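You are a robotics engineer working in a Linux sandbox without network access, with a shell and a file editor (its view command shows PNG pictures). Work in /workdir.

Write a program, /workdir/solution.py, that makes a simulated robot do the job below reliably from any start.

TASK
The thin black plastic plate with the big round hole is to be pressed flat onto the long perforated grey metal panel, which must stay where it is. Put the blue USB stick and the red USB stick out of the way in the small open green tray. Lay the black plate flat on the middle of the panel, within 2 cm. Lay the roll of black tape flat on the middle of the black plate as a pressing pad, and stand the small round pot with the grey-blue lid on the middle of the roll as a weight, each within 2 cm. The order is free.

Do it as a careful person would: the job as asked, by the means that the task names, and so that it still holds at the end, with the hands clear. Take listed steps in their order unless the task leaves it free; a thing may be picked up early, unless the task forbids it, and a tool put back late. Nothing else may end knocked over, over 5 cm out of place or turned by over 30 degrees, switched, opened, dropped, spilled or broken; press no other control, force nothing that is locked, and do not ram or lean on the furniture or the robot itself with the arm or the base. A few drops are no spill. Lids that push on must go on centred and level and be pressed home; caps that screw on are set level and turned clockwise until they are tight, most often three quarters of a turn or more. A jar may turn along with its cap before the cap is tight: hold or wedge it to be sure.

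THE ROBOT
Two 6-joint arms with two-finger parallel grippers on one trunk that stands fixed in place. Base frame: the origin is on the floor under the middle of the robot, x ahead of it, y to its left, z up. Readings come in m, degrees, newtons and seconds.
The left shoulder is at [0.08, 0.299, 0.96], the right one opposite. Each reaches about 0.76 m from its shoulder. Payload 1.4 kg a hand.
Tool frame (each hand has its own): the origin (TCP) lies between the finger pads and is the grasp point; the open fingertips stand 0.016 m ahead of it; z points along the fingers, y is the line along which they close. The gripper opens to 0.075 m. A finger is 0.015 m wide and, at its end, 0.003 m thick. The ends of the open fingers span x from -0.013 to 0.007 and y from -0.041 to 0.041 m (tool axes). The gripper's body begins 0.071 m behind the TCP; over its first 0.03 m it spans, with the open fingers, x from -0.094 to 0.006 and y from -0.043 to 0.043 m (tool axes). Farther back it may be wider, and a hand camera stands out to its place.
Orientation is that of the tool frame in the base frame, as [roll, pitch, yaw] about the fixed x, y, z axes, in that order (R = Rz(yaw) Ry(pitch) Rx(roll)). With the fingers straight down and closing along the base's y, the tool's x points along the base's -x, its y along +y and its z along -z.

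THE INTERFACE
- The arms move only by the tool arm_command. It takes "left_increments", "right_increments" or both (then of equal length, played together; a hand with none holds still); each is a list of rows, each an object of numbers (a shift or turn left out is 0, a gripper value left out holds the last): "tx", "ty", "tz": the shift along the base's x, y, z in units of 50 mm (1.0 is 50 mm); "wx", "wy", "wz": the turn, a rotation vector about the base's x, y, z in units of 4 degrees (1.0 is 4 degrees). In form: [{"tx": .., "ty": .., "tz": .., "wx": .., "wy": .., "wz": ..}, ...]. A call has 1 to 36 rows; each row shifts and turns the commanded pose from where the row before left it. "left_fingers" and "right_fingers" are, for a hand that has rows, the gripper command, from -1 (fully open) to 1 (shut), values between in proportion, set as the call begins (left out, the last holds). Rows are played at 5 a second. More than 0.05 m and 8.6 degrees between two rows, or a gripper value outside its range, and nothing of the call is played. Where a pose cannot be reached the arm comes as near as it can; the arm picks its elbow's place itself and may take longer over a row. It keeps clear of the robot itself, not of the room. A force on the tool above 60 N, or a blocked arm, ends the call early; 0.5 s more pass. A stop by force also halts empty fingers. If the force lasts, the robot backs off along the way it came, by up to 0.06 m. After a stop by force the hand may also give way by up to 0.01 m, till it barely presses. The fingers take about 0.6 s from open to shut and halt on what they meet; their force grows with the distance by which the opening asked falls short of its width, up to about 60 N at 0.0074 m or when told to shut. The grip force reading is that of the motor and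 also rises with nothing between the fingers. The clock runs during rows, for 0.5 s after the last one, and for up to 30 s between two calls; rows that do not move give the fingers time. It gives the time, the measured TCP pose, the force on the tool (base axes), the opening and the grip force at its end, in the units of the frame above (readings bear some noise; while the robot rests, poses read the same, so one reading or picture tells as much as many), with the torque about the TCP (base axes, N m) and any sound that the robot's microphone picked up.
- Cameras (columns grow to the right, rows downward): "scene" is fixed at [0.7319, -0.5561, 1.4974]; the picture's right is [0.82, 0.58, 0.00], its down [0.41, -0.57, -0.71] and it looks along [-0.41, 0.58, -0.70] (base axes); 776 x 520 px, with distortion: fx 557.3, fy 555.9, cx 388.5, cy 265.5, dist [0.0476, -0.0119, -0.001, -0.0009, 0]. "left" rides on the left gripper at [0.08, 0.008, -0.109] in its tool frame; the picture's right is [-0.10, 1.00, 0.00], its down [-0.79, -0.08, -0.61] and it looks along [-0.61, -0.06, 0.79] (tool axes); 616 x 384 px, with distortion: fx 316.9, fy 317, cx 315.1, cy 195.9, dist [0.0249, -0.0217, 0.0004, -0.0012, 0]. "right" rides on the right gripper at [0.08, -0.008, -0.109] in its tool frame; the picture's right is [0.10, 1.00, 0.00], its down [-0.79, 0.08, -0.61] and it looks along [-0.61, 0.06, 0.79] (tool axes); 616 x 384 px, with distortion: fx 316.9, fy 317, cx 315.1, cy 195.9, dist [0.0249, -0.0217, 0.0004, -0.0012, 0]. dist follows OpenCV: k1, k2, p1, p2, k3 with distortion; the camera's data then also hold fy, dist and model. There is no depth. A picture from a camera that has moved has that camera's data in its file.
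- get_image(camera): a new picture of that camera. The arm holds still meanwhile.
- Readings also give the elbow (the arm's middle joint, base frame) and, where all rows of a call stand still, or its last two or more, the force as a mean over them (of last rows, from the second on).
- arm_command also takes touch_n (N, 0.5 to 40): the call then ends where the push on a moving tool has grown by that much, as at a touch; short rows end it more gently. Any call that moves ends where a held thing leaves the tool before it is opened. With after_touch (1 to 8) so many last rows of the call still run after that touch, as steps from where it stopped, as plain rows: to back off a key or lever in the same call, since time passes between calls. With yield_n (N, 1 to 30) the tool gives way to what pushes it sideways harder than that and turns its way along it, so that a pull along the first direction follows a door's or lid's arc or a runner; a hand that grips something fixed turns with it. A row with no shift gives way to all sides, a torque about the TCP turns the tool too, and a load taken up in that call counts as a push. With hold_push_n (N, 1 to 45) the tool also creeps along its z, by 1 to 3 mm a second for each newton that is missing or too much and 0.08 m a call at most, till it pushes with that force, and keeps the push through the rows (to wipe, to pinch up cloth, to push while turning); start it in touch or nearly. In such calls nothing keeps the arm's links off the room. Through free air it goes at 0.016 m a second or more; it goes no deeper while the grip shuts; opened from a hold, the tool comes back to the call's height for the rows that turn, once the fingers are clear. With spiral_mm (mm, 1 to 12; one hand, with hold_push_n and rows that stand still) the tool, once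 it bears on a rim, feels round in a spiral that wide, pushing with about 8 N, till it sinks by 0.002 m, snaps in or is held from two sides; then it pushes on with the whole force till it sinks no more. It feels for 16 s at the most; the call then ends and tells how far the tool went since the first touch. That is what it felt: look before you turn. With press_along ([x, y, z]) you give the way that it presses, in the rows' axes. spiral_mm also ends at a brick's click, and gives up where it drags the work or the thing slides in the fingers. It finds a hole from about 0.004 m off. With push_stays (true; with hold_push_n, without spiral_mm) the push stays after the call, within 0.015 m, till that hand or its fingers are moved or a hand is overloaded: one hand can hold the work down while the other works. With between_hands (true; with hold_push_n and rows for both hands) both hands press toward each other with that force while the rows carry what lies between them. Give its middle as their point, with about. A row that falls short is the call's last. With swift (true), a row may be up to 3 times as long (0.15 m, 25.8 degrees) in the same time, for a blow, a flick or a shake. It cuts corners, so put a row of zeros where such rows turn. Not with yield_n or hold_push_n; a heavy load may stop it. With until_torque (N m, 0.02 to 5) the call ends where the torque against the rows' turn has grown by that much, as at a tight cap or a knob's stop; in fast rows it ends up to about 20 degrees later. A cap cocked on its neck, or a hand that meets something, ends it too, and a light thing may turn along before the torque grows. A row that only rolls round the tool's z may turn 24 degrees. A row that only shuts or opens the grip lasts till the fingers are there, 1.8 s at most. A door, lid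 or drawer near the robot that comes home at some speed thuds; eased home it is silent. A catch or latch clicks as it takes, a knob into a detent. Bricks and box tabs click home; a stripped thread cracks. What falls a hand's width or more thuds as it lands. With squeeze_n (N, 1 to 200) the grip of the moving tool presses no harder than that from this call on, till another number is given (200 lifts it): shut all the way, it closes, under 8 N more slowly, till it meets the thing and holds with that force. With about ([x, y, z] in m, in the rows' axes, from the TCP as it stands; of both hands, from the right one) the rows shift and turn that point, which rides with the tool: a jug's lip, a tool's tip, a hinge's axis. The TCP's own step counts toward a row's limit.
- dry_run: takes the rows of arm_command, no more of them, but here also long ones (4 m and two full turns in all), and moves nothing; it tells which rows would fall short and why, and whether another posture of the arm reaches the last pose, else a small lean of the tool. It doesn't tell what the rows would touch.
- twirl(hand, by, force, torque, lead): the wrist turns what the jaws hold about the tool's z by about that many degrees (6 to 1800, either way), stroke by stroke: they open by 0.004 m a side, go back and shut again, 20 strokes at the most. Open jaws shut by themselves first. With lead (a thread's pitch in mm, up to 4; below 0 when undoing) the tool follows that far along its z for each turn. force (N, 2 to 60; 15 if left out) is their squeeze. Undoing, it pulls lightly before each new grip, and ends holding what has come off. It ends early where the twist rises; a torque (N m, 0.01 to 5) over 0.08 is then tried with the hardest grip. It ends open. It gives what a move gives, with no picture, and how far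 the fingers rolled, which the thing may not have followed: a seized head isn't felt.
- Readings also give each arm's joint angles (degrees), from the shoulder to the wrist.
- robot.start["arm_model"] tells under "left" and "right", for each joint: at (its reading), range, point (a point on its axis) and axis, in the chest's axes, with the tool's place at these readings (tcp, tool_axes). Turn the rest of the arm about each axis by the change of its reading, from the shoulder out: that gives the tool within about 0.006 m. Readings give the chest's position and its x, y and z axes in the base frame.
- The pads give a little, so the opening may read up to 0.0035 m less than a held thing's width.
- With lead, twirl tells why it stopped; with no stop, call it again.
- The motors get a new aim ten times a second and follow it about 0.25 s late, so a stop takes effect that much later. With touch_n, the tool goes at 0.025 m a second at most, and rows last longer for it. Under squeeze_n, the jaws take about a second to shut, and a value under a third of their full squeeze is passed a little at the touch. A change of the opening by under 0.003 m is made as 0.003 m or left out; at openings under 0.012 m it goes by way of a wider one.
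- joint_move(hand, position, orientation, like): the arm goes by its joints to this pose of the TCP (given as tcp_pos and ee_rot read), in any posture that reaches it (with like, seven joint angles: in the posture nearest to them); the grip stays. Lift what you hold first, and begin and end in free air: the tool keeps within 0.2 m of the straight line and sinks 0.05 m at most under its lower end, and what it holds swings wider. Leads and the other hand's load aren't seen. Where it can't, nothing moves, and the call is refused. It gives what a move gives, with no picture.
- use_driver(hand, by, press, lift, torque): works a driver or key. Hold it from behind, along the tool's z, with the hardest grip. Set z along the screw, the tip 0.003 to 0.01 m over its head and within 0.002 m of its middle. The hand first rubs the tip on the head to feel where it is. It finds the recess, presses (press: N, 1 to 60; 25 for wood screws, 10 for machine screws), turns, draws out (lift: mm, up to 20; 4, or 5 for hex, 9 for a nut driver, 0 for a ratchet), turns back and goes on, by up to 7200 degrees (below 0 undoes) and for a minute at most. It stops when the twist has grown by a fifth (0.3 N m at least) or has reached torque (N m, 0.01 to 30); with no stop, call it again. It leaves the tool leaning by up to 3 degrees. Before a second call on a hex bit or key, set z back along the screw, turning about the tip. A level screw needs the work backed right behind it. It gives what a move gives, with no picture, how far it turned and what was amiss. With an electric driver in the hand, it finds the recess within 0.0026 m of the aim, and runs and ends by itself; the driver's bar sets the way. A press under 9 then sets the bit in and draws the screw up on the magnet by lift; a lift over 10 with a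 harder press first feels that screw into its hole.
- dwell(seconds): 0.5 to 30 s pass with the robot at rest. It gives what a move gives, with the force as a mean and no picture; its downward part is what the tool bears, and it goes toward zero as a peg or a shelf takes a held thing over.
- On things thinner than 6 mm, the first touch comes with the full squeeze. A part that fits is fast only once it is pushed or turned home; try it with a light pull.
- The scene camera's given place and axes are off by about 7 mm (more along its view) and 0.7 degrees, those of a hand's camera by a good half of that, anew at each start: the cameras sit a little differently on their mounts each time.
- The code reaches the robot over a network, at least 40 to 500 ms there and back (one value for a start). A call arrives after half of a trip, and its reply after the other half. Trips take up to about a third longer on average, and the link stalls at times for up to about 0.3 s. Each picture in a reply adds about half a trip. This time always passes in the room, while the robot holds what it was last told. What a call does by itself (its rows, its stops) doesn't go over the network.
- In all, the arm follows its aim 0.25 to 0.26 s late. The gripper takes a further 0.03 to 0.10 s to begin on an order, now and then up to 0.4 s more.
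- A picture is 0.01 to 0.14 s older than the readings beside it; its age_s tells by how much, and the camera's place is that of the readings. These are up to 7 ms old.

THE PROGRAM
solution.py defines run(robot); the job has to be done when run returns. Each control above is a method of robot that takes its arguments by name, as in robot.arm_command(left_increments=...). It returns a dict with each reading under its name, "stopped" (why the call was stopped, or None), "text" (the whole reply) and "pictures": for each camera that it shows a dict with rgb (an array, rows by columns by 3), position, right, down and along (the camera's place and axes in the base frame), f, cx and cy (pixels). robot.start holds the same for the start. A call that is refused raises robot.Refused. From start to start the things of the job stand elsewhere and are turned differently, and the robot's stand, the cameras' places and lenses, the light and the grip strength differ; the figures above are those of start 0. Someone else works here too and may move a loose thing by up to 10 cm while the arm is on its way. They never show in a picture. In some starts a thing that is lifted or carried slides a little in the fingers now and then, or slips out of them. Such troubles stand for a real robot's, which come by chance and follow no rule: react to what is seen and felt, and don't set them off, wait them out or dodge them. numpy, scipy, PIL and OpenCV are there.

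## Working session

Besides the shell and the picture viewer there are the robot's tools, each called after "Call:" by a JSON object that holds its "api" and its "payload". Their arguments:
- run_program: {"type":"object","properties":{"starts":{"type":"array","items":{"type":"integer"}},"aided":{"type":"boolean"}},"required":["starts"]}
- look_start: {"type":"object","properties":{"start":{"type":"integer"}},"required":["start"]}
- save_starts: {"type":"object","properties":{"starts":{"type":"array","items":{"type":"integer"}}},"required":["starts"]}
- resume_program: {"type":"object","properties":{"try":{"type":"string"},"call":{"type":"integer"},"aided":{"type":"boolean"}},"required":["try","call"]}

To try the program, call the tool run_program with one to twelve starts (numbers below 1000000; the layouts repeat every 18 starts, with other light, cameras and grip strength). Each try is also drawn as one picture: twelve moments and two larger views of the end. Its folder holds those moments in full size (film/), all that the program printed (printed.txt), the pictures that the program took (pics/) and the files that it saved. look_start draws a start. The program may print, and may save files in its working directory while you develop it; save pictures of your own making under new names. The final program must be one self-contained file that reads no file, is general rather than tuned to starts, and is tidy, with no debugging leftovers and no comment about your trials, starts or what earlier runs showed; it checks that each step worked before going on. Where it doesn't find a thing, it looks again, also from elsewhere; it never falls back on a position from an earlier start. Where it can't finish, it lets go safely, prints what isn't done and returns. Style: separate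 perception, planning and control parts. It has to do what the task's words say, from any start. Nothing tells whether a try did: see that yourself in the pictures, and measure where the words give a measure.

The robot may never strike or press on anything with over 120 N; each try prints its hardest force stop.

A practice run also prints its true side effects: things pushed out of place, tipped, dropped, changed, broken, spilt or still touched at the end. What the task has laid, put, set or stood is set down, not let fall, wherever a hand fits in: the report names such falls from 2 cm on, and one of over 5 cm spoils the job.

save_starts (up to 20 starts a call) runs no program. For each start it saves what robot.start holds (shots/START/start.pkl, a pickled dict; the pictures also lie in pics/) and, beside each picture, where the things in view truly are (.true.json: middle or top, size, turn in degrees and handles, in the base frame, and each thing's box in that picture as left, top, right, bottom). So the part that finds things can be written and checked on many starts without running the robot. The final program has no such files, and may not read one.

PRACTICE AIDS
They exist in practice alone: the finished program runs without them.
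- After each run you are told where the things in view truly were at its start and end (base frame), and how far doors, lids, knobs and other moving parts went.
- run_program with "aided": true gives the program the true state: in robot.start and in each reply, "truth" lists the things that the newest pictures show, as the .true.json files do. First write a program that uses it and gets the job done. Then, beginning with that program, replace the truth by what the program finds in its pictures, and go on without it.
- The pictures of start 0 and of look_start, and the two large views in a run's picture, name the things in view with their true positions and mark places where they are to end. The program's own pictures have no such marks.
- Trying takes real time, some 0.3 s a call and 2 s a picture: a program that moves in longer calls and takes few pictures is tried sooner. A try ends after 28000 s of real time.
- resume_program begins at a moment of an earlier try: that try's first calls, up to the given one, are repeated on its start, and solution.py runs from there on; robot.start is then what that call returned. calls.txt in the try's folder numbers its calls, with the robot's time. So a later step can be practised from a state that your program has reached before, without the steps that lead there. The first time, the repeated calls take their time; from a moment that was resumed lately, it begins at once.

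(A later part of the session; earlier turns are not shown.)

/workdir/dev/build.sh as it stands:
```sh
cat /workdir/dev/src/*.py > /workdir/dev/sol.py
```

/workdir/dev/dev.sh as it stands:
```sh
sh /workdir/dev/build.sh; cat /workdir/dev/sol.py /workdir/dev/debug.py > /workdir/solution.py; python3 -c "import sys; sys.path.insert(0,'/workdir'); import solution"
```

```bash
cd /workdir/dev; sh dev.sh; wc -l sol.py ../solution.py; ls src; cat debug.py
```

```text
  1731 sol.py
  1826 ../solution.py
  3557 total
10_head.py
20_models.py
25_kinds.py
30_view.py
35_find.py
50_calib.py
60_plan.py
70_control.py
80_job.py

# ---------------- development logging ----------------
import time as _time, pickle as _pickle
np.set_printoptions(precision=1,suppress=True,linewidth=200)
_S=dict(robot=None,job=None,truth={},n=0,clock=0,views=[])
_NAMES={'black fan cover':'plate','keyboard backing plate':'panel','insulating tape':'tape','thermal paste pot':'pot','green sorting tray':'tray','paste pot lid':'lid'}
_print=print
def print(*a): _print(*a,file=_LOG,flush=True); _print(*a)
def _log(*a): _print(f"[{_S['n']:3d} {_S['clock']:5.0f}s]",*a,file=_LOG,flush=True)
def _take(r):
    if 'clock' in r: _S['clock']=r['clock']
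    for t in r.get('truth',[]) or []:
        if 'centre' in t: _S['truth'].setdefault('all',[]); 
    for name,key in {'usb stick':'stick','green sorting tray':'green tray','black fan cover':'black plate','insulating tape':'tape roll','thermal paste pot':'pot','keyboard backing plate':'panel'}.items():
        T=[Pose.level(t['centre'],t.get('yaw',0)*DEG) for t in r.get('truth',[]) or [] if t['name']==name and 'centre' in t]
        if T: _S['seen'][key]=T
    if r.get('truth'): _S['last_truth']=[t for t in r['truth'] if 'centre' in t]
class _Proxy:
    def __init__(s,r): s._r=r; s.start=r.start; s.Refused=r.Refused; _take(r.start)
    def __getattr__(s,k):
        f=getattr(s._r,k)
        def g(**kw):
            r=f(**kw); _S['n']+=1; k=='get_image' and _S.setdefault('pics',[]).append(_S['n']); _take(r); _S['last']=r
            if k=='arm_command':
                extra=[l for l in r['text'].split('\n') if any(w in l.lower() for w in ('sound','short','heard','thud','click'))]
                if extra or r['stopped']: _log('   TEXT',r['stopped'],extra)
            return r
        return g
def _wrap(cls,name,after=None,before=None):
    f=getattr(cls,name)
    def g(self,*a,**k):
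        if before: before(self,*a,**k)
        r=f(self,*a,**k)
        if after: after(self,r,*a,**k)
        return r
    setattr(cls,name,g)
def _p(pose): return f"({pose.p[0]*1000:.1f},{pose.p[1]*1000:.1f},{pose.p[2]*1000:.1f} {pose.yaw/DEG:.0f})"
def _true(kind):
    T=_S.get('last_truth'); b=_S['job'].bench
    if not T or 'panel0' not in _S: return None
    name={'red USB stick':'usb stick','blue USB stick':'usb stick','green tray':'green sorting tray','black plate':'black fan cover','tape roll':'insulating tape','pot':'thermal paste pot'}[kind.name]
    return [(_S['to_mine']@Pose.level(t['centre'],t.get('yaw',0)*DEG),t.get('tilt',0)) for t in T if t['name']==name]
def _grounded(self,r,finder,kind,found):
    T=_true(kind); e=''
    if T:
        t,tilt=min(T,key=lambda t:t[0].distance_to(r.pose)); e=f"err {(r.pose.p-t.p)[:2]*1000} yaw {turn_between(r.pose.yaw,t.yaw,kind.symmetry)/DEG:.0f} tilt {tilt}"
    if r.score>0.4 or _S.get('confirm'): _log(f"    {'confirm' if _S.get('confirm') else 'search'} {kind.name} {_p(r.pose)} col {r.colour:.2f} edge {r.edges:.2f} vis {r.visible:.2f}",e)
_wrap(Spotter,'grounded',_grounded)
_wrap(Spotter,'confirm',lambda *a:_S.update(confirm=False),lambda *a:_S.update(confirm=True))
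def _panel(self,r):
    _log('panel',_p(r))
    for t in self.robot.start.get('truth',[]):
        if t['name']=='keyboard backing plate' and 'centre' in t:
            _S['panel0']=Pose.level([*t['centre'][:2],t['foot_top_z'][1]],t['yaw']*DEG); _S['to_mine']=r@_S['panel0'].inverse(); _log('true panel',_p(_S['panel0'])); break
_wrap(Job,'find_panel',_panel)
_wrap(PanelFinder,'sight',lambda s,r,v,p,rough: r is None and _log('    no sighting'))
_wrap(PanelFinder,'refine',lambda s,r,v,f,t,ri,sp: len(ri)==1 and _log(f'    panel score {r[0]:.2f}',_p(r[1])))
_wrap(Job,'calibrate',lambda s,r,arm:_log('calibrated',arm.side,len(r),'misfit',np.linalg.norm(arm.model.misfits(arm.model.errors),axis=1),'tips',arm.model.fingertips is not None and (arm.model.fingertips-arm.model.expected_fingertips()).ravel(),'off',arm.model.errors[:6]/DEG,arm.model.errors[12:18]*1000,arm.table_colour))
_wrap(Job,'choose_grasp',lambda s,r,k:_log('GRASP',k.name,r[0].side,f"yaw {(r[1].yaw+s.bench.poses[k].yaw)/DEG:.0f} pitch {r[1].pitch/DEG:.0f} roll {r[1].roll/DEG:.0f} w {r[1].hold.width*1000:.0f}",_p(s.bench.poses[k])))
_wrap(Job,'choose_release',lambda s,r,arm:_log('  release',_p(r[0]),f"pitch {np.arcsin(-r[1].R[2,0])/DEG:.0f} roll {np.arcsin(r[1].R[2,1])/DEG:.0f} gap {1000*s.bench.gap(r[0].to_world(arm.held.kind.corners),arm.held.kind):.0f}"))
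_wrap(Arm,'lower',lambda s,r,t,d=0:(d or r) and _log('  touch',r,'miss',(s.tool.p-t.p)*1000,_S['last'].get(s.side+'_ft_force')))
_wrap(Arm,'grip',lambda s,r,q:_log(f'  grip {s.opening*1000:.1f}',_S['last'].get(s.side+'_grip_force'),f"tip z {1000*(s.tool.to_world(hand_points(s.opening))[:,2].min()-_S['job'].bench.table):.1f}"))
_wrap(Job,'locate',None,lambda s,k:_log('LOCATE',k.name))
_wrap(Job,'review',None,lambda s:_log('REVIEW'))
_wrap(Job,'let_go',None,lambda s,arm:_log(f'  let go, opening {arm.opening*1000:.1f}'))
_wrap(Job,'__init__',lambda s,r,robot:_S.update(job=s))
def _keep(s,r):
    _S['views'].append((_S['n'],s.side,replace(r,rgb=None,free=np.packbits(r.free>0.5)),dict(_S['job'].bench.poses) if _S['job'].bench else {},_S['job'].bench and _S['job'].bench.panel))
_wrap(Arm,'view',_keep)
_wrap(Arm,'lift',lambda s,r,h:0.0006<h<0.005 and _log(f'  lift {h*1000:.1f}',(s.tool.p-_S['l0'][0])*1000,'calls',_S['n']-_S['l0'][1]),lambda s,h:_S.update(l0=(s.tool.p,_S['n'])))
_S['ctl']=[]
_wrap(Spotter,'slide',lambda s,r,*a:r and _log(f'  SLIDE {r*1000:.0f}'))
_wrap(Arm,'send',lambda s,r,steps,*a,**k:_S['ctl'].append((_S['n'],s.side,np.array(steps),s.joints,s.tool.p,s.directions,s.opening,_S['last'][s.side+'_ft_force'])))
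def _result():
    R=[]
    for a,b in ((PLATE,None),(TAPE,PLATE),(POT,TAPE)):
        try:
            A=_S['seen'][a.name][0]; B=_S['seen'][b.name if b else 'panel'][0]
            R.append(f"{a.name} {(A.p-B.p)*1000}"+('' if b else f" mark {1000*np.linalg.norm((A.p-B.to_world([-.009,-.006,0]))[:2]):.0f}"))
        except KeyError: R.append(f'{a.name} ?')
    try: R.append('sticks '+' '.join(str(_S['seen']['green tray'][0].to_local(p.p)*1000) for p in _S['seen']['stick'])+f" panel moved {1000*_S['seen']['panel'][0].distance_to(_S['panel0']):.0f}")
    except KeyError: pass
    _log('RESULT',' | '.join(R))
_S['seen']={}
_run=run
def run(robot):
    global _LOG
    _LOG=open('log.txt','w'); t=_time.process_time()
    try: _run(_Proxy(robot))
    finally:
        _pickle.dump(_S['ctl'],open('ctl.pkl','wb'))
        _pickle.dump(_S.get('pics'),open('picn.pkl','wb'))
        _result()
        _log(f'cpu {_time.process_time()-t:.0f}s')
        _pickle.dump([(n,side,(v.lens,v.distortion,v.pose.p,v.pose.R,v.free,v.table),{k.name:(p.p,p.R) for k,p in P.items()},pan and (pan.p,pan.R)) for n,side,v,P,pan in _S['views']],open('views.pkl','wb'))
```

```bash
cd /workdir/dev; cat src/80_job.py
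```

```text
# ======================================================================================
# The job
# ======================================================================================

class Job:
    """Calibrates the arms, then moves one thing after another, looking before and after each move."""
    WORK_AREA, TABLE_HEIGHTS = (0.45, 0.05), (0.68, 0.72, 0.76)
    SIGHTINGS = 6
    MAX_ATTEMPTS, EXACTING_ATTEMPTS, MAX_SEARCHES = 7, 4, 3
    SQUEEZE = 20

    def __init__(self, robot):
        self.robot = robot
        self.arms = [Arm(robot, "left"), Arm(robot, "right")]
        self.panel_finder = PanelFinder()
        self.bench = self.spotter = self.scene = None
        self.searches = Counter()

    def run(self):
        self.bench = Bench(self.find_panel())
        self.spotter = Spotter(self.bench)
        self.survey([view for arm in self.arms for view in self.calibrate(arm)])
        attempts, reviewed = Counter(), False
        while True:
            pending = [kind for kind in self.bench.unplaced() if attempts[kind] < self.MAX_ATTEMPTS
                       and (kind in STICKS or self.bench.base_ready(kind))]
            if reviewed and not pending:
                return
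            reviewed = not pending
            attempts.update(pending[:1])
            self.bench.in_work = pending[0] if pending and attempts[pending[0]] <= self.EXACTING_ATTEMPTS else None
            try:
                if pending:
                    self.work_on(pending[0])
                else:
                    self.review()
            except Trouble as trouble:
                print(f"A step failed: {trouble}.")
                self.recover()

    # ---- Sharing the space ----

    def park(self, arm):
        if np.linalg.norm(arm.tool.p - arm.rest.p) > 30 * MM:
            arm.travel(arm.rest)

    def make_room_for(self, arm):
        for other in self.arms:
            if other is not arm:
                self.park(other)

    def tour(self, arm, tools):
        """Takes a hand to one pose after another, leaving out those that it cannot get to."""
        for tool in tools:
            self.make_room_for(arm)
            try:
                arm.travel(tool)
            except Trouble:
                continue
            yield tool

    def arms_by_distance(self, point):
        return sorted(self.arms, key=lambda arm: np.linalg.norm(point - arm.model.points[1]))

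    # ---- Looking ----

    def scene_view(self):
        view = View.of(self.robot.get_image(camera="scene")["pictures"]["scene"])
        return view if self.scene is None else replace(self.scene, rgb=view.rgb)

    def first_views(self):
        """Uncalibrated views of the work area, from more and more places."""
        yield View.of(self.robot.start["pictures"]["scene"])
        for arm in self.arms:
            yield arm.view_of(self.robot.start["pictures"][arm.side], arm.joints, arm.opening)
        for arm in self.arms:
            self.park(arm)
        yield self.scene_view()
        for arm in self.arms:
            places = np.array([(0.36, 0.1, 0.97), (0.42, 0.0, 0.97), (0.36, 0.25, 0.97)]) * np.sign(arm.rest.p)
            for _ in self.tour(arm, [Pose(place, tool_axes(pitch=10 * DEG)) for place in places]):
                yield arm.view()

    def find_panel(self):
        for view in self.first_views():
            _, panel = self.panel_finder.search(view, self.WORK_AREA, self.TABLE_HEIGHTS)
            if self.panel_finder.sight(view, panel, rough=False):
                return panel
        raise Trouble("the panel was not found")

    def calibrate(self, arm):
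        """Fits an arm's model to pictures of the panel from several postures; returns those views."""
        model, panel, shots = arm.model, self.bench.panel, []
        viewpoints = Planner(self.bench, model).varied_viewpoints(panel.p, (0.36, 0.3, 0.24), 2 * self.SIGHTINGS)
        for _ in self.tour(arm, viewpoints):
            shots.append(arm.snapshot())
            sighting = self.panel_finder.sight(arm.view_of(*shots[-1]), panel, rough=len(model.sightings) < 3)
            if sighting:
                model.add_sighting(arm.joints, sighting)
                model.fit()
            if len(model.sightings) == self.SIGHTINGS:
                break
        if len(model.sightings) < 3:
            raise Trouble(f"the {arm.side} camera did not see the panel well enough")
        views = [arm.view_of(*shot) for shot in shots]
        model.fingertips = find_fingertips(views, model.expected_fingertips())
        model.fit()
        arm.table_colour = np.median([table_colour(view, panel) for view in views], axis=0)
        return [arm.view_of(*shot) for shot in shots]

    def survey(self, views):
        """Looks for all things in the views at hand and in one of the scene camera."""
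        scene = self.scene_view()
        sighting = self.panel_finder.sight(scene, self.bench.panel, rough=True)
        scene = scene.seen_from(sighting.camera) if sighting else scene
        self.scene = replace(scene, table=table_colour(scene, self.bench.panel))
        for kind, view in product((TRAY, *STACK, *STICKS), [self.scene, *views]):
            if kind not in self.bench.poses and (pose := self.spotter.search(view, kind)):
                self.bench.record(kind, pose)

    def views_of(self, point, distances, count):
        """Fresh views of a place, by the nearer arm if it can look there."""
        for arm in self.arms_by_distance(point):
            tools = Planner(self.bench, arm.model).varied_viewpoints(point, distances, count)
            for _ in self.tour(arm, tools):
                yield arm.view()
            if tools:
                return

    def views_all_round(self):
        """Fresh views of the whole work top."""
        for arm in self.arms:
            self.park(arm)
        yield self.scene_view()
        for x, y in product((0.0, 0.1, -0.1), (0.3, -0.3, 0.0, 0.45, -0.45)):
            yield from self.views_of(self.bench.panel.p + [x, y, 0], (0.36, 0.3), 1)

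    def spot(self, view, kind):
        """Looks for a thing in a view, first where it is believed to be; returns whether it showed."""
        pose = kind in self.bench.poses and self.spotter.confirm(view, kind) or self.spotter.search(view, kind)
        if pose:
            self.bench.record(kind, pose)
        return bool(pose)

    def locate(self, kind):
        """Finds a thing by looking from one place after another, first round where it was last."""
        if kind in self.bench.poses:
            if any(self.spot(view, kind) for view in self.views_of(self.bench.poses[kind].p, (0.3, 0.24), 3)):
                return
            del self.bench.poses[kind]
        self.searches[kind] += 1
        if self.searches[kind] > self.MAX_SEARCHES or not any(self.spot(view, kind) for view in self.views_all_round()):
            raise Trouble(f"the {kind.name} was not found")

    def check(self, view, *kinds):
        """Measures things anew in a view, and from elsewhere if it doesn't show them."""
        for kind in kinds:
            if not self.spot(view, kind) and not self.spotter.shows_in_tray(view, kind):
                self.locate(kind)

    def check_panel(self, view):
        score, panel = self.panel_finder.refine(view, self.bench.panel, np.arange(-3, 4) * DEG, [0.0], 30 * MM)
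        if score > 0.3:
            self.bench.panel = panel

    def review(self):
        """Looks at the finished stack and into the tray once more."""
        for view in self.views_of(self.bench.panel.p, (0.26, 0.3), 1):
            self.check_panel(view)
            self.check(view, PLATE, POT)
        for view in self.views_of(self.bench.poses[TRAY].p, (0.22, 0.26), 1):
            self.check(view, TRAY, *STICKS)

    # ---- Picking up ----

    def choose_grasp(self, kind):
        for arm in self.arms_by_distance(self.bench.poses[kind].p):
            grasp, _ = Planner(self.bench, arm.model).grasp(kind)
            if grasp:
                return arm, grasp
        raise Trouble(f"no hand can bring the {kind.name} to its place")

    def hover_over(self, kind):
        """Brings a hand over a thing till its camera shows that it lies as planned; returns arm and grasp."""
        for _ in range(4):
            arm, grasp = self.choose_grasp(kind)
            planned = self.bench.poses[kind]
            self.make_room_for(arm)
            arm.travel(lookout(planned @ grasp.tool))
            arm.set_opening(grasp.hold.width + grasp.hold.slack)
            if not self.spot(arm.view(), kind):
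                self.locate(kind)
            elif self.bench.lies_as(kind, planned, 10 * MM):
                return arm, grasp
        raise Trouble(f"the {kind.name} was not where it had been seen")

    def lower_fingers(self, arm, grasp):
        """Brings the open fingers down beside a thing, feeling for its support if the thing is thin."""
        pose = self.bench.poses[grasp.kind]
        tool = pose @ grasp.tool
        arm.settle(tool.raised(grasp.kind.height + 5 * MM))
        if grasp.hold.tip_height > 4 * MM:
            return not arm.lower(tool)
        for _ in range(2):
            if not arm.lower(tool, 12 * MM) or arm.tip_height > pose.p[2] + 5.5 * MM:
                return False
            support = arm.tip_height
            arm.lift(grasp.hold.tip_height)
            if arm.tip_height - support < grasp.hold.tip_height + 2.5 * MM:
                break
        return True

    def pick_up(self, kind):
        """Grips a thing and returns the arm that holds it."""
        arm, grasp = self.hover_over(kind)
        seen = self.bench.poses[kind]
        tool = seen @ grasp.tool
        arm.move(tool.raised(CLEARANCE))
        arm.lower(tool.raised(kind.height + 10 * MM))
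        if not self.spot(arm.view(), kind) or not self.bench.lies_as(kind, seen, 8 * MM):
            raise Trouble(f"the {kind.name} is no longer under the hand")
        if not self.lower_fingers(arm, grasp):
            self.bench.snags.append(tool)
            raise Trouble(f"the fingers did not come down beside the {kind.name}")
        arm.grip(self.SQUEEZE)
        if not arm.holds(grasp.hold.width):
            raise Trouble(f"the fingers missed the {kind.name}")
        arm.held = grasp
        return arm

    # ---- Setting down ----

    def carry(self, arm, goal, tool):
        """Brings the held thing over a goal, just clear of what is on its way; returns the tool's pose there."""
        kind, start = arm.held.kind, arm.load
        height = self.bench.carry_height(kind, start, goal)
        arm.lift(height - start.p[2])
        over = tool.raised(height - goal.p[2])
        arm.move(over)
        if not arm.holds(arm.held.hold.width):
            raise Trouble(f"the {kind.name} slipped from the fingers")
        return over

    def choose_release(self, arm):
        kind, planner = arm.held.kind, Planner(self.bench, arm.model)
        _, goal, tool = planner.release(arm.held, self.bench.goals(kind))
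        if goal is None:
            raise Trouble(f"the {arm.side} hand cannot set the {kind.name} down")
        return goal, planner.short_of(tool)

    def look_past_load(self, arm):
        """Notes how far a round thing has slid down in the fingers; returns the view with the held thing masked out."""
        kind, view = arm.held.kind, arm.view()
        if not kind.symmetry:
            arm.held = replace(arm.held, slide=arm.held.slide + self.spotter.slide(view, kind, arm.load))
        return view.without([arm.load.to_world(kind.corners)])

    def look_at_base(self, arm):
        """Carries the held thing to where the camera shows what it is to rest on, and measures that anew."""
        kind = arm.held.kind
        goal, tool = self.choose_release(arm)
        sideways = tool.R[:, 1] * [1, 1, 0]
        offset = sideways * np.sign(sideways @ (arm.rest.p - goal.p)) * (0.0 if kind in STICKS else 85 * MM)
        self.carry(arm, goal.shifted(offset), tool.shifted(offset))
        base = self.bench.bases(kind)[-1]
        before = self.bench.poses[base]
        if not self.spot(self.look_past_load(arm), base):
            self.spot(self.scene_view(), base)
        if base in STACK and self.bench.lies_as(base, before, 15 * MM):
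            self.bench.record(base, before.stepped(before.step_to(self.bench.poses[base]) / 2))

    def let_go(self, arm):
        """Opens the fingers, their tips clear of the support, and takes the hand up to look."""
        grasp = arm.held
        arm.lift(1.5 * MM - grasp.hold.tip_height)
        self.bench.record(grasp.kind, self.bench.resting(grasp.kind, arm.load))
        arm.held = None
        arm.set_opening(grasp.hold.width + grasp.hold.release_slack)
        arm.move(arm.tool.raised(5 * MM), arm.tool.raised(CLEARANCE), lookout(arm.tool))

    def put_down(self, arm):
        """Sets the held thing down at its goal; returns how far above the expected height it came to rest."""
        kind = arm.held.kind
        for _ in range(3):
            if kind is not PLATE and self.bench.base_ready(kind):
                self.look_at_base(arm)
            goal, tool = self.choose_release(arm)
            arm.settle(self.carry(arm, goal, tool))
            borne = arm.lower(tool, goal.p[2] - self.bench.table + 12 * MM)
            miss = arm.tool.p[2] - tool.p[2]
            if borne and miss < max(12 * MM, kind.height - arm.held.hold.tip_height - arm.held.slide):
                self.let_go(arm)
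                return miss
            self.bench.snags.append(tool)
        raise Trouble(f"the {kind.name} did not come to rest where it was to go")

    def work_on(self, wanted):
        """Makes one move towards bringing a thing to its place, and looks at the outcome."""
        for kind in (TRAY, wanted) if wanted in STICKS else (wanted,):
            if kind not in self.bench.poses:
                self.locate(kind)
        if self.bench.is_placed(wanted):
            return
        kind = self.bench.first_to_move(wanted)
        arm = self.pick_up(kind)
        miss = self.put_down(arm)
        view = arm.view()
        if kind is PLATE:
            self.check_panel(view)
        elif kind is not POT or miss < -TAPE.height / 2:
            self.check(view, self.bench.bases(kind)[-1])
        self.check(view, kind)
        print(f"The {kind.name} is {'in its place' if self.bench.is_placed(kind) else 'not yet in its place'}.")

    # ---- When something has gone wrong ----

    def put_back(self, arm):
        """Sets the held thing down where it was taken, or failing that, where it is."""
        origin = self.bench.poses[arm.held.kind]
        with suppress(Trouble):
            self.carry(arm, origin, origin @ arm.held.tool)
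        arm.lower(arm.tool.raised(self.bench.table - arm.load.p[2]), 10 * MM)
        self.let_go(arm)

    def withdraw(self, arm):
        """Takes a hand that is near the table up from it, its fingers loose."""
        if arm.held:
            self.bench.record(arm.held.kind, self.bench.resting(arm.held.kind, arm.load))
            arm.held = None
        low = arm.tool.raised(self.bench.table + 10 * MM - arm.tip_height)
        if arm.tool.p[2] < lookout(low).p[2] - 20 * MM:
            arm.set_opening(min(arm.opening + 10 * MM, FULL_OPENING))
            arm.move(arm.tool.raised(max(low.p[2] + CLEARANCE - arm.tool.p[2], 0.0)), lookout(low))

    def recover(self):
        """Leaves both hands empty and well above the table."""
        for arm in self.arms:
            if arm.held and arm.holds(arm.held.hold.width):
                with suppress(Trouble):
                    self.put_back(arm)
            with suppress(Trouble):
                self.withdraw(arm)

    def finish(self):
        """Takes the hands clear and says what is left undone."""
        if self.bench:
            self.recover()
        for arm in self.arms:
            with suppress(Trouble):
                self.park(arm)
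        undone = self.bench.unplaced() if self.bench else STICKS + STACK
        print("Not in place: " + ", ".join(kind.name for kind in undone) if undone else "The job is done.")


def run(robot):
    job = Job(robot)
    try:
        job.run()
    except Trouble as trouble:
        print(f"Giving up: {trouble}.")
    finally:
        job.finish()
```

Call:
{"api": "run_program", "payload": {"starts": [39], "aided": true}}

```text
start 39: the program ran to its end; ended at 367 s after 217 calls; force stops 0; side effects: none; picture: runs/018_start39/film.png
truly, at the start (base frame, m): usb stick middle [0.528, 0.144, 0.734], turned 90.0 degrees; green sorting tray top [0.666, 0.38, 0.729], turned 108.0 degrees; usb stick middle [0.437, 0.185, 0.734], turned 89.0 degrees; black fan cover middle [0.479, 0.326, 0.73], turned 89.0 degrees; keyboard backing plate middle [0.459, 0.034, 0.729], turned 89.0 degrees; insulating tape middle [0.486, -0.188, 0.737], turned -129.0 degrees; thermal paste pot middle [0.462, -0.336, 0.741], turned 89.0 degrees; broken white clip middle [0.452, -0.09, 0.731], turned 100.0 degrees; paste spreader middle [0.43, 0.475, 0.731], turned 164.0 degrees; paste pot lid middle [0.462, -0.336, 0.754], turned 89.0 degrees; black brush middle [0.433, 0.585, 0.735], turned 171.0 degrees; green sorting tray middle [0.666, 0.38, 0.743], turned 108.0 degrees
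truly, at the end (base frame, m): usb stick middle [0.672, 0.406, 0.736], turned -162.0 degrees; green sorting tray top [0.679, 0.381, 0.729], turned 108.0 degrees; usb stick middle [0.682, 0.367, 0.736], turned 162.0 degrees; black fan cover middle [0.468, 0.028, 0.732], turned 89.0 degrees; keyboard backing plate middle [0.461, 0.032, 0.729], turned 89.0 degrees; insulating tape middle [0.461, 0.022, 0.743], turned -41.0 degrees; thermal paste pot middle [0.46, 0.024, 0.766], turned 101.0 degrees; paste spreader middle [0.43, 0.475, 0.731], turned 164.0 degrees; black brush middle [0.433, 0.585, 0.735], turned 171.0 degrees; power jack lead middle [0.69, -0.395, 0.924]; alcohol spray trigger middle [0.611, 0.593, 0.908], turned to -0.0 degrees (shut 0.0, open 20.0); paste pot lid middle [0.46, 0.024, 0.779], turned 101.0 degrees
truly, parts that move: laptop lid turns from 0 (shut) to 125 (open) degrees: -0 at the start, -0 to -0 on the way, -0 at the end; top middle drawer unit drawer slides from 0 (shut) to 455 (open) mm: 0 at the start, 0 to 0 on the way, 0 at the end; alcohol spray trigger turns from 0 (shut) to 20 (open) degrees: -0 at the start, -0 to -0 on the way, -0 at the end; bench scale tare button slides from 0 (shut) to 2 (open) mm: -0 at the start, -0 to -0 on the way, -0 at the end; spray bottle trigger turns from 0 (shut) to 20 (open) degrees: -0 at the start, -0 to -0 on the way, -0 at the end
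The red USB stick is in its place.
The blue USB stick is in its place.
The black plate is in its place.
The tape roll is in its place.
The pot is in its place.
The job is done.
```

```bash
cd /workdir; grep -v "^\[.*\]     \(confirm\|search\|panel score\)" runs/018_start39/log.txt | cut -c1-200 | head -90
```

```text
[  0     0s] panel (459.3,26.4,720.0 89)
[  0     0s] true panel (459.0,34.0,730.0 89)
[ 13    40s] calibrated left 6 misfit [1.2 1.  0.9 0.7 1.3 0.8] tips [-0.1 -0.2  0.1  0.1] off [ 0.6 -0.3 -0.7 -0.4  1.2 -1.7] [-1.7 -6.5 -8.2  0.   1.2 -0.3] [204.  205.5 199. ]
[ 26    74s] calibrated right 6 misfit [1.3 1.1 1.2 1.4 1.6 1. ] tips [-0.3 -0.4  0.2  0.2] off [ 0.2 -0.1 -0.8  3.   0.1  1.9] [ 10.8 -12.4  -9.1  -3.4  -3.1   1.9] [208.  209.5 191.5]
[ 27    74s] GRASP red USB stick left yaw 266 pitch 35 roll 0 w 18 (438.4,177.0,720.0 86)
[ 45   105s]   touch True miss [ 4.5 -0.9  1.2] [-0.3, 0.1, 1.8]
[ 47   107s]   lift 1.8 [ 2.4 -0.1  2.8] calls 2
[ 48   110s]   grip 16.9 19.2 tip z 8.5
[ 48   110s]   release (663.3,389.7,722.0 158) pitch 35 roll 8 gap 6
[ 51   118s]   release (661.2,392.4,722.0 158) pitch 35 roll 8 gap 6
[ 58   126s]   touch True miss [ 5.8  4.2 26.4] [-1.6, -0.9, 1.9]
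[ 58   126s]   release (672.3,358.2,722.0 158) pitch 35 roll 8 gap 6
[ 62   130s]   release (679.4,355.1,722.0 -124) pitch 35 roll -16 gap 6
[ 72   145s]   touch True miss [ 8.5  0.2 24.8] [-3.0, 0.8, 1.3]
[ 72   145s]   release (679.4,355.1,722.0 156) pitch 35 roll 8 gap 6
[ 76   151s]   release (684.3,360.0,722.0 157) pitch 35 roll 8 gap 6
[ 85   162s]   touch True miss [2.4 0.8 3.3] [-2.9, -0.6, 1.6]
[ 85   162s]   let go, opening 16.9
The red USB stick is in its place.
[ 88   166s] GRASP blue USB stick left yaw 269 pitch 35 roll 0 w 18 (528.9,135.5,720.0 89)
[106   190s]   touch True miss [ 0.7 -1.4  1.2] [-6.2, 1.1, 1.1]
[107   191s]   lift 1.8 [ 1.6 -0.6  1.5] calls 1
[108   194s]   grip 16.9 17.1 tip z 7.7
[108   194s]   release (674.2,396.0,722.0 -162) pitch 35 roll 0 gap 4
[111   202s]   release (672.7,397.0,722.0 -162) pitch 35 roll 0 gap 4
[124   218s]   touch True miss [14.9  0.9  7.7] [4.8, 1.0, 3.8]
[124   218s]   let go, opening 17.1
The blue USB stick is in its place.
[127   223s] GRASP black plate left yaw -1 pitch 15 roll 0 w 20 (480.1,318.9,718.0 89)
[143   242s]   touch True miss [-2.  -1.1  2.3] [-1.6, -0.9, 3.9]
[144   245s]   grip 19.1 18.1 tip z 2.5
[144   245s]   release (462.2,21.9,720.0 89) pitch 15 roll 0 gap 120
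[153   258s]   touch True miss [ 2.5 -2.7  2.9] [-1.4, 0.4, 2.1]
[153   258s]   let go, opening 19.1
[155   260s]   lift 1.5 [1.6 0.1 1.3] calls 2
The black plate is in its place.
[158   265s] GRASP tape roll right yaw 330 pitch 35 roll 0 w 62 (484.2,-197.1,718.0 0)
[171   286s]   grip 60.3 19.2 tip z 4.7
[171   286s]   release (466.3,18.7,724.0 89) pitch 35 roll 0 gap 0
[174   292s]   release (465.1,21.3,724.0 90) pitch 35 roll 0 gap 0
[181   302s]   touch True miss [-1.6  0.  -0.4] [0.8, -1.8, -0.4]
[181   302s]   let go, opening 60.3
The tape roll is in its place.
[184   306s] GRASP pot right yaw 0 pitch 35 roll 0 w 45 (459.6,-345.9,718.0 0)
[196   325s]   grip 45.0 18.6 tip z 6.1
[196   325s]   release (461.1,14.8,743.0 10) pitch 35 roll 0 gap 0
[199   332s]   release (461.8,15.9,743.0 10) pitch 35 roll 0 gap 0
[200   334s]   lift 1.4 [0.5 0.1 1. ] calls 1
[208   344s]   touch True miss [ 3.2  3.4 -1.3] [-1.0, -1.9, 0.0]
[208   344s]   let go, opening 45.0
The pot is in its place.
[211   349s] REVIEW
The job is done.
[217   367s] RESULT black plate [ 7. -4.  3.] mark 5 | tape roll [-7. -6. 11.] | pot [-1.  2. 23.] | sticks [25.9 -1.1 -7. ] [-14.2   1.5  -7. ] panel moved 3
[217   367s] cpu 23s
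```

View /workdir/runs/018_start39/film.png

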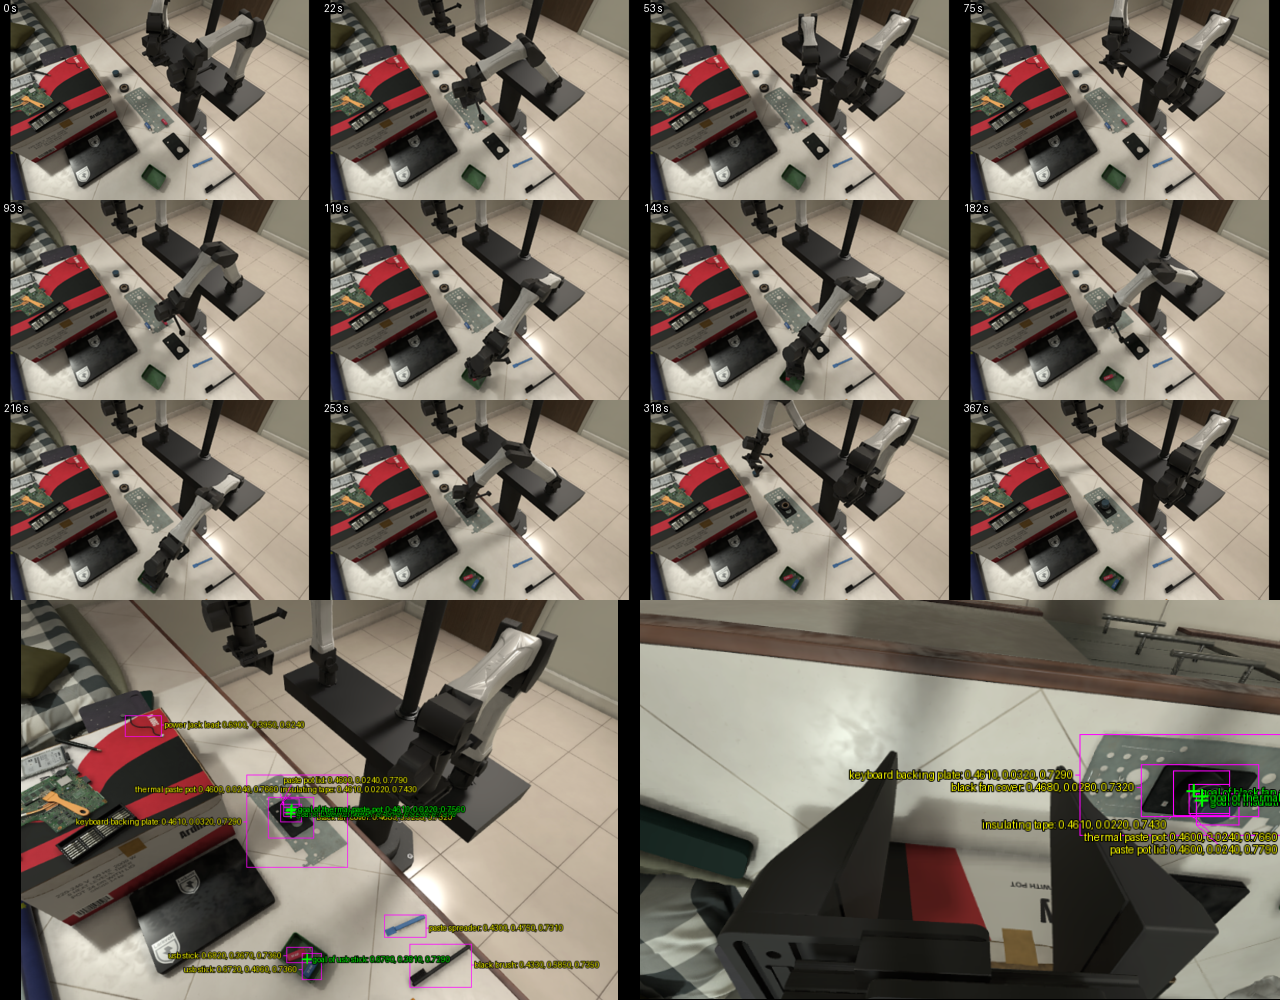

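```bash
cd /workdir/dev; cat src/70_control.py
```

```text
# ======================================================================================
# Control
# ======================================================================================

class Trouble(Exception):
    """A step did not work out; the message says what was noticed."""


class Arm:
    """Moves one hand in the calibrated frame, works its fingers and takes its pictures."""
    ROW_KEYS = ("tx", "ty", "tz", "wx", "wy", "wz")
    ROW_UNITS = np.repeat([50 * MM, 4 * DEG], 3)
    MAX_ROWS = 34
    STILL = np.zeros(6)
    # Friction keeps each joint short of its command by an angle that grows with its load's lever.
    FRICTION = np.array([0.11, 0.0, 0.22, 0.16, 0.17, 0.17]) * DEG
    FRICTION_PER_METRE = np.array([0.0, 1.65, 0.0, 0.0, 0.0, 0.0]) * DEG
    LEAST_REVERSAL = np.array([0.12, 0.1, 0.35, 0.35, 0.3, 0.5]) * DEG

    def __init__(self, robot, side):
        self.robot, self.side = robot, side
        self.model = ArmModel(robot.start, side)
        self.rest = Pose(np.array([0.3, 0.33 if side == "left" else -0.33, 1.0]), tool_axes())
        self.directions = np.ones(6)
        self.sent = self.STILL
        self.table_colour = None
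        self.held = None
        self.note(robot.start)

    def note(self, reading):
        self.joints = self.model.joints_of(reading)
        self.opening = reading[f"{self.side}_opening"]

    @property
    def tool(self):
        return self.model.true(self.joints).tool

    @property
    def load(self):
        """The pose of the held thing."""
        return self.tool @ self.held.tool.inverse()

    @property
    def tip_height(self):
        return self.tool.to_world(hand_points(self.opening))[:, 2].min()

    # ---- Moving ----

    def send(self, steps, fingers=None, **options):
        options[f"{self.side}_increments"] = [dict(zip(self.ROW_KEYS, (step / self.ROW_UNITS).tolist()))
                                              for step in steps]
        if fingers is not None:
            options[f"{self.side}_fingers"] = float(fingers)
        try:
            reading = self.robot.arm_command(**options)
        except self.robot.Refused as refusal:
            raise Trouble(f"the {self.side} arm refused a move: {refusal}") from refusal
        self.note(reading)
        self.sent = self.sent + sum(steps)
        if reading["stopped"]:
            raise Trouble(f"the {self.side} arm was stopped: {reading['stopped']}")

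    def aim_for(self, joints):
        """The pose to command so that the joints, turning as they last did, come to rest at these angles."""
        friction = self.FRICTION + self.FRICTION_PER_METRE * np.abs(self.model.nominal(joints).levers())
        return self.model.nominal(joints + self.directions * friction).tool

    def play(self, path):
        """Plays joint vectors as rows, leaving out reversals that are too small to be made reliably."""
        reached, steps = self.joints, []
        aim = self.aim_for(reached)
        for joints in eased([reached, *path]):
            reverses = (joints - reached) * self.directions < -self.LEAST_REVERSAL
            self.directions = np.where(reverses, -self.directions, self.directions)
            reached = np.where((joints - reached) * self.directions > 0, joints, reached)
            previous, aim = aim, self.aim_for(reached)
            steps.append(previous.step_to(aim))
        for first in range(0, len(steps), self.MAX_ROWS):
            self.send(steps[first:first + self.MAX_ROWS] + [self.STILL])

    def move(self, *targets, stride=15 * MM):
        """Moves along straight lines."""
        path = joint_path(self.model, self.joints, targets, stride)
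        if path is None:
            raise Trouble(f"the {self.side} arm cannot reach a pose")
        self.play(path)

    def travel(self, target):
        """Moves well above the table to a pose, along a line if it can and else by the joints."""
        path = joint_path(self.model, self.joints, [target], 30 * MM)
        if path is None:
            goal = self.model.solve(target)
            if goal is None:
                raise Trouble(f"the {self.side} arm cannot reach a pose")
            path = swing_path(self.joints, goal)
        self.play(path)

    def settle(self, target, tolerance=2 * MM):
        """Moves to a pose in free air, and corrects what friction leaves of the way."""
        for _ in range(4):
            miss = self.tool.step_to(target)
            if np.linalg.norm(miss[:3]) < tolerance and np.linalg.norm(miss[3:]) < 1.5 * DEG:
                return
            self.move(target)

    def lift(self, height):
        """Raises the hand by a little, making sure that it has truly risen."""
        target = self.tool.raised(height)
        for _ in range(8):
            if target.p[2] - self.tool.p[2] < max(0.6 * MM, 0.2 * height):
                return
            self.move(target)

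    def lower(self, target, depth=0.0):
        """Comes straight down to a pose and, gently, by up to `depth` beyond; returns whether something bore it.

        That shows in the soft arm staying, or straying sideways, while its command sinks, which is then taken back.
        """
        trail, ordered, follows = [], 0.0, True
        while (height := self.tool.p[2] - target.p[2]) + depth > 2 * MM:
            trail.append((height, ordered, self.sent, self.directions))
            give = 1.7 * MM + 0.3 * max(self.tool.distance_to(target) - 5 * MM, 0.0)
            _, ordered_then, sent, directions = next(mark for mark in trail if mark[0] - height < give)
            patience = 5 * MM if self.held and height < 5 * MM else 8 * MM if depth and height < 12 * MM else 14 * MM
            if ordered - ordered_then > patience:
                self.directions = directions
                self.send([(sent - self.sent) / 2] * 2)
                return True
            feeling = depth > 0 and height < 9 * MM
            step = 3 * MM if feeling else np.clip(height - (6 * MM if depth else 0.0), 3 * MM, 10 * MM)
            self.move(target.raised(height - step) if follows and not feeling else self.tool.raised(-step),
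                      stride=6 * MM)
            ordered += step
            follows = self.tool.p[2] - target.p[2] < height - step / 2
        return False

    # ---- Gripping ----

    def set_opening(self, opening):
        if abs(opening - self.opening) > 2 * MM:
            self.send([self.STILL] * 3, fingers=np.clip(1 - 2 * opening / FULL_OPENING, -1, 1))

    def grip(self, squeeze):
        self.send([self.STILL] * 7, fingers=1.0, squeeze_n=squeeze)

    def holds(self, width):
        return -5 * MM < self.opening - width < 4 * MM

    # ---- Looking ----

    def snapshot(self):
        return self.robot.get_image(camera=self.side)["pictures"][self.side], self.joints, self.opening

    def view_of(self, picture, joints, opening):
        tool = self.model.true(joints).tool
        view = replace(View.of(picture), pose=tool @ self.model.mount(), table=self.table_colour)
        return view.without_hand(tool, opening)

    def view(self):
        """A new picture, with the hand masked out."""
        return self.view_of(*self.snapshot())
```

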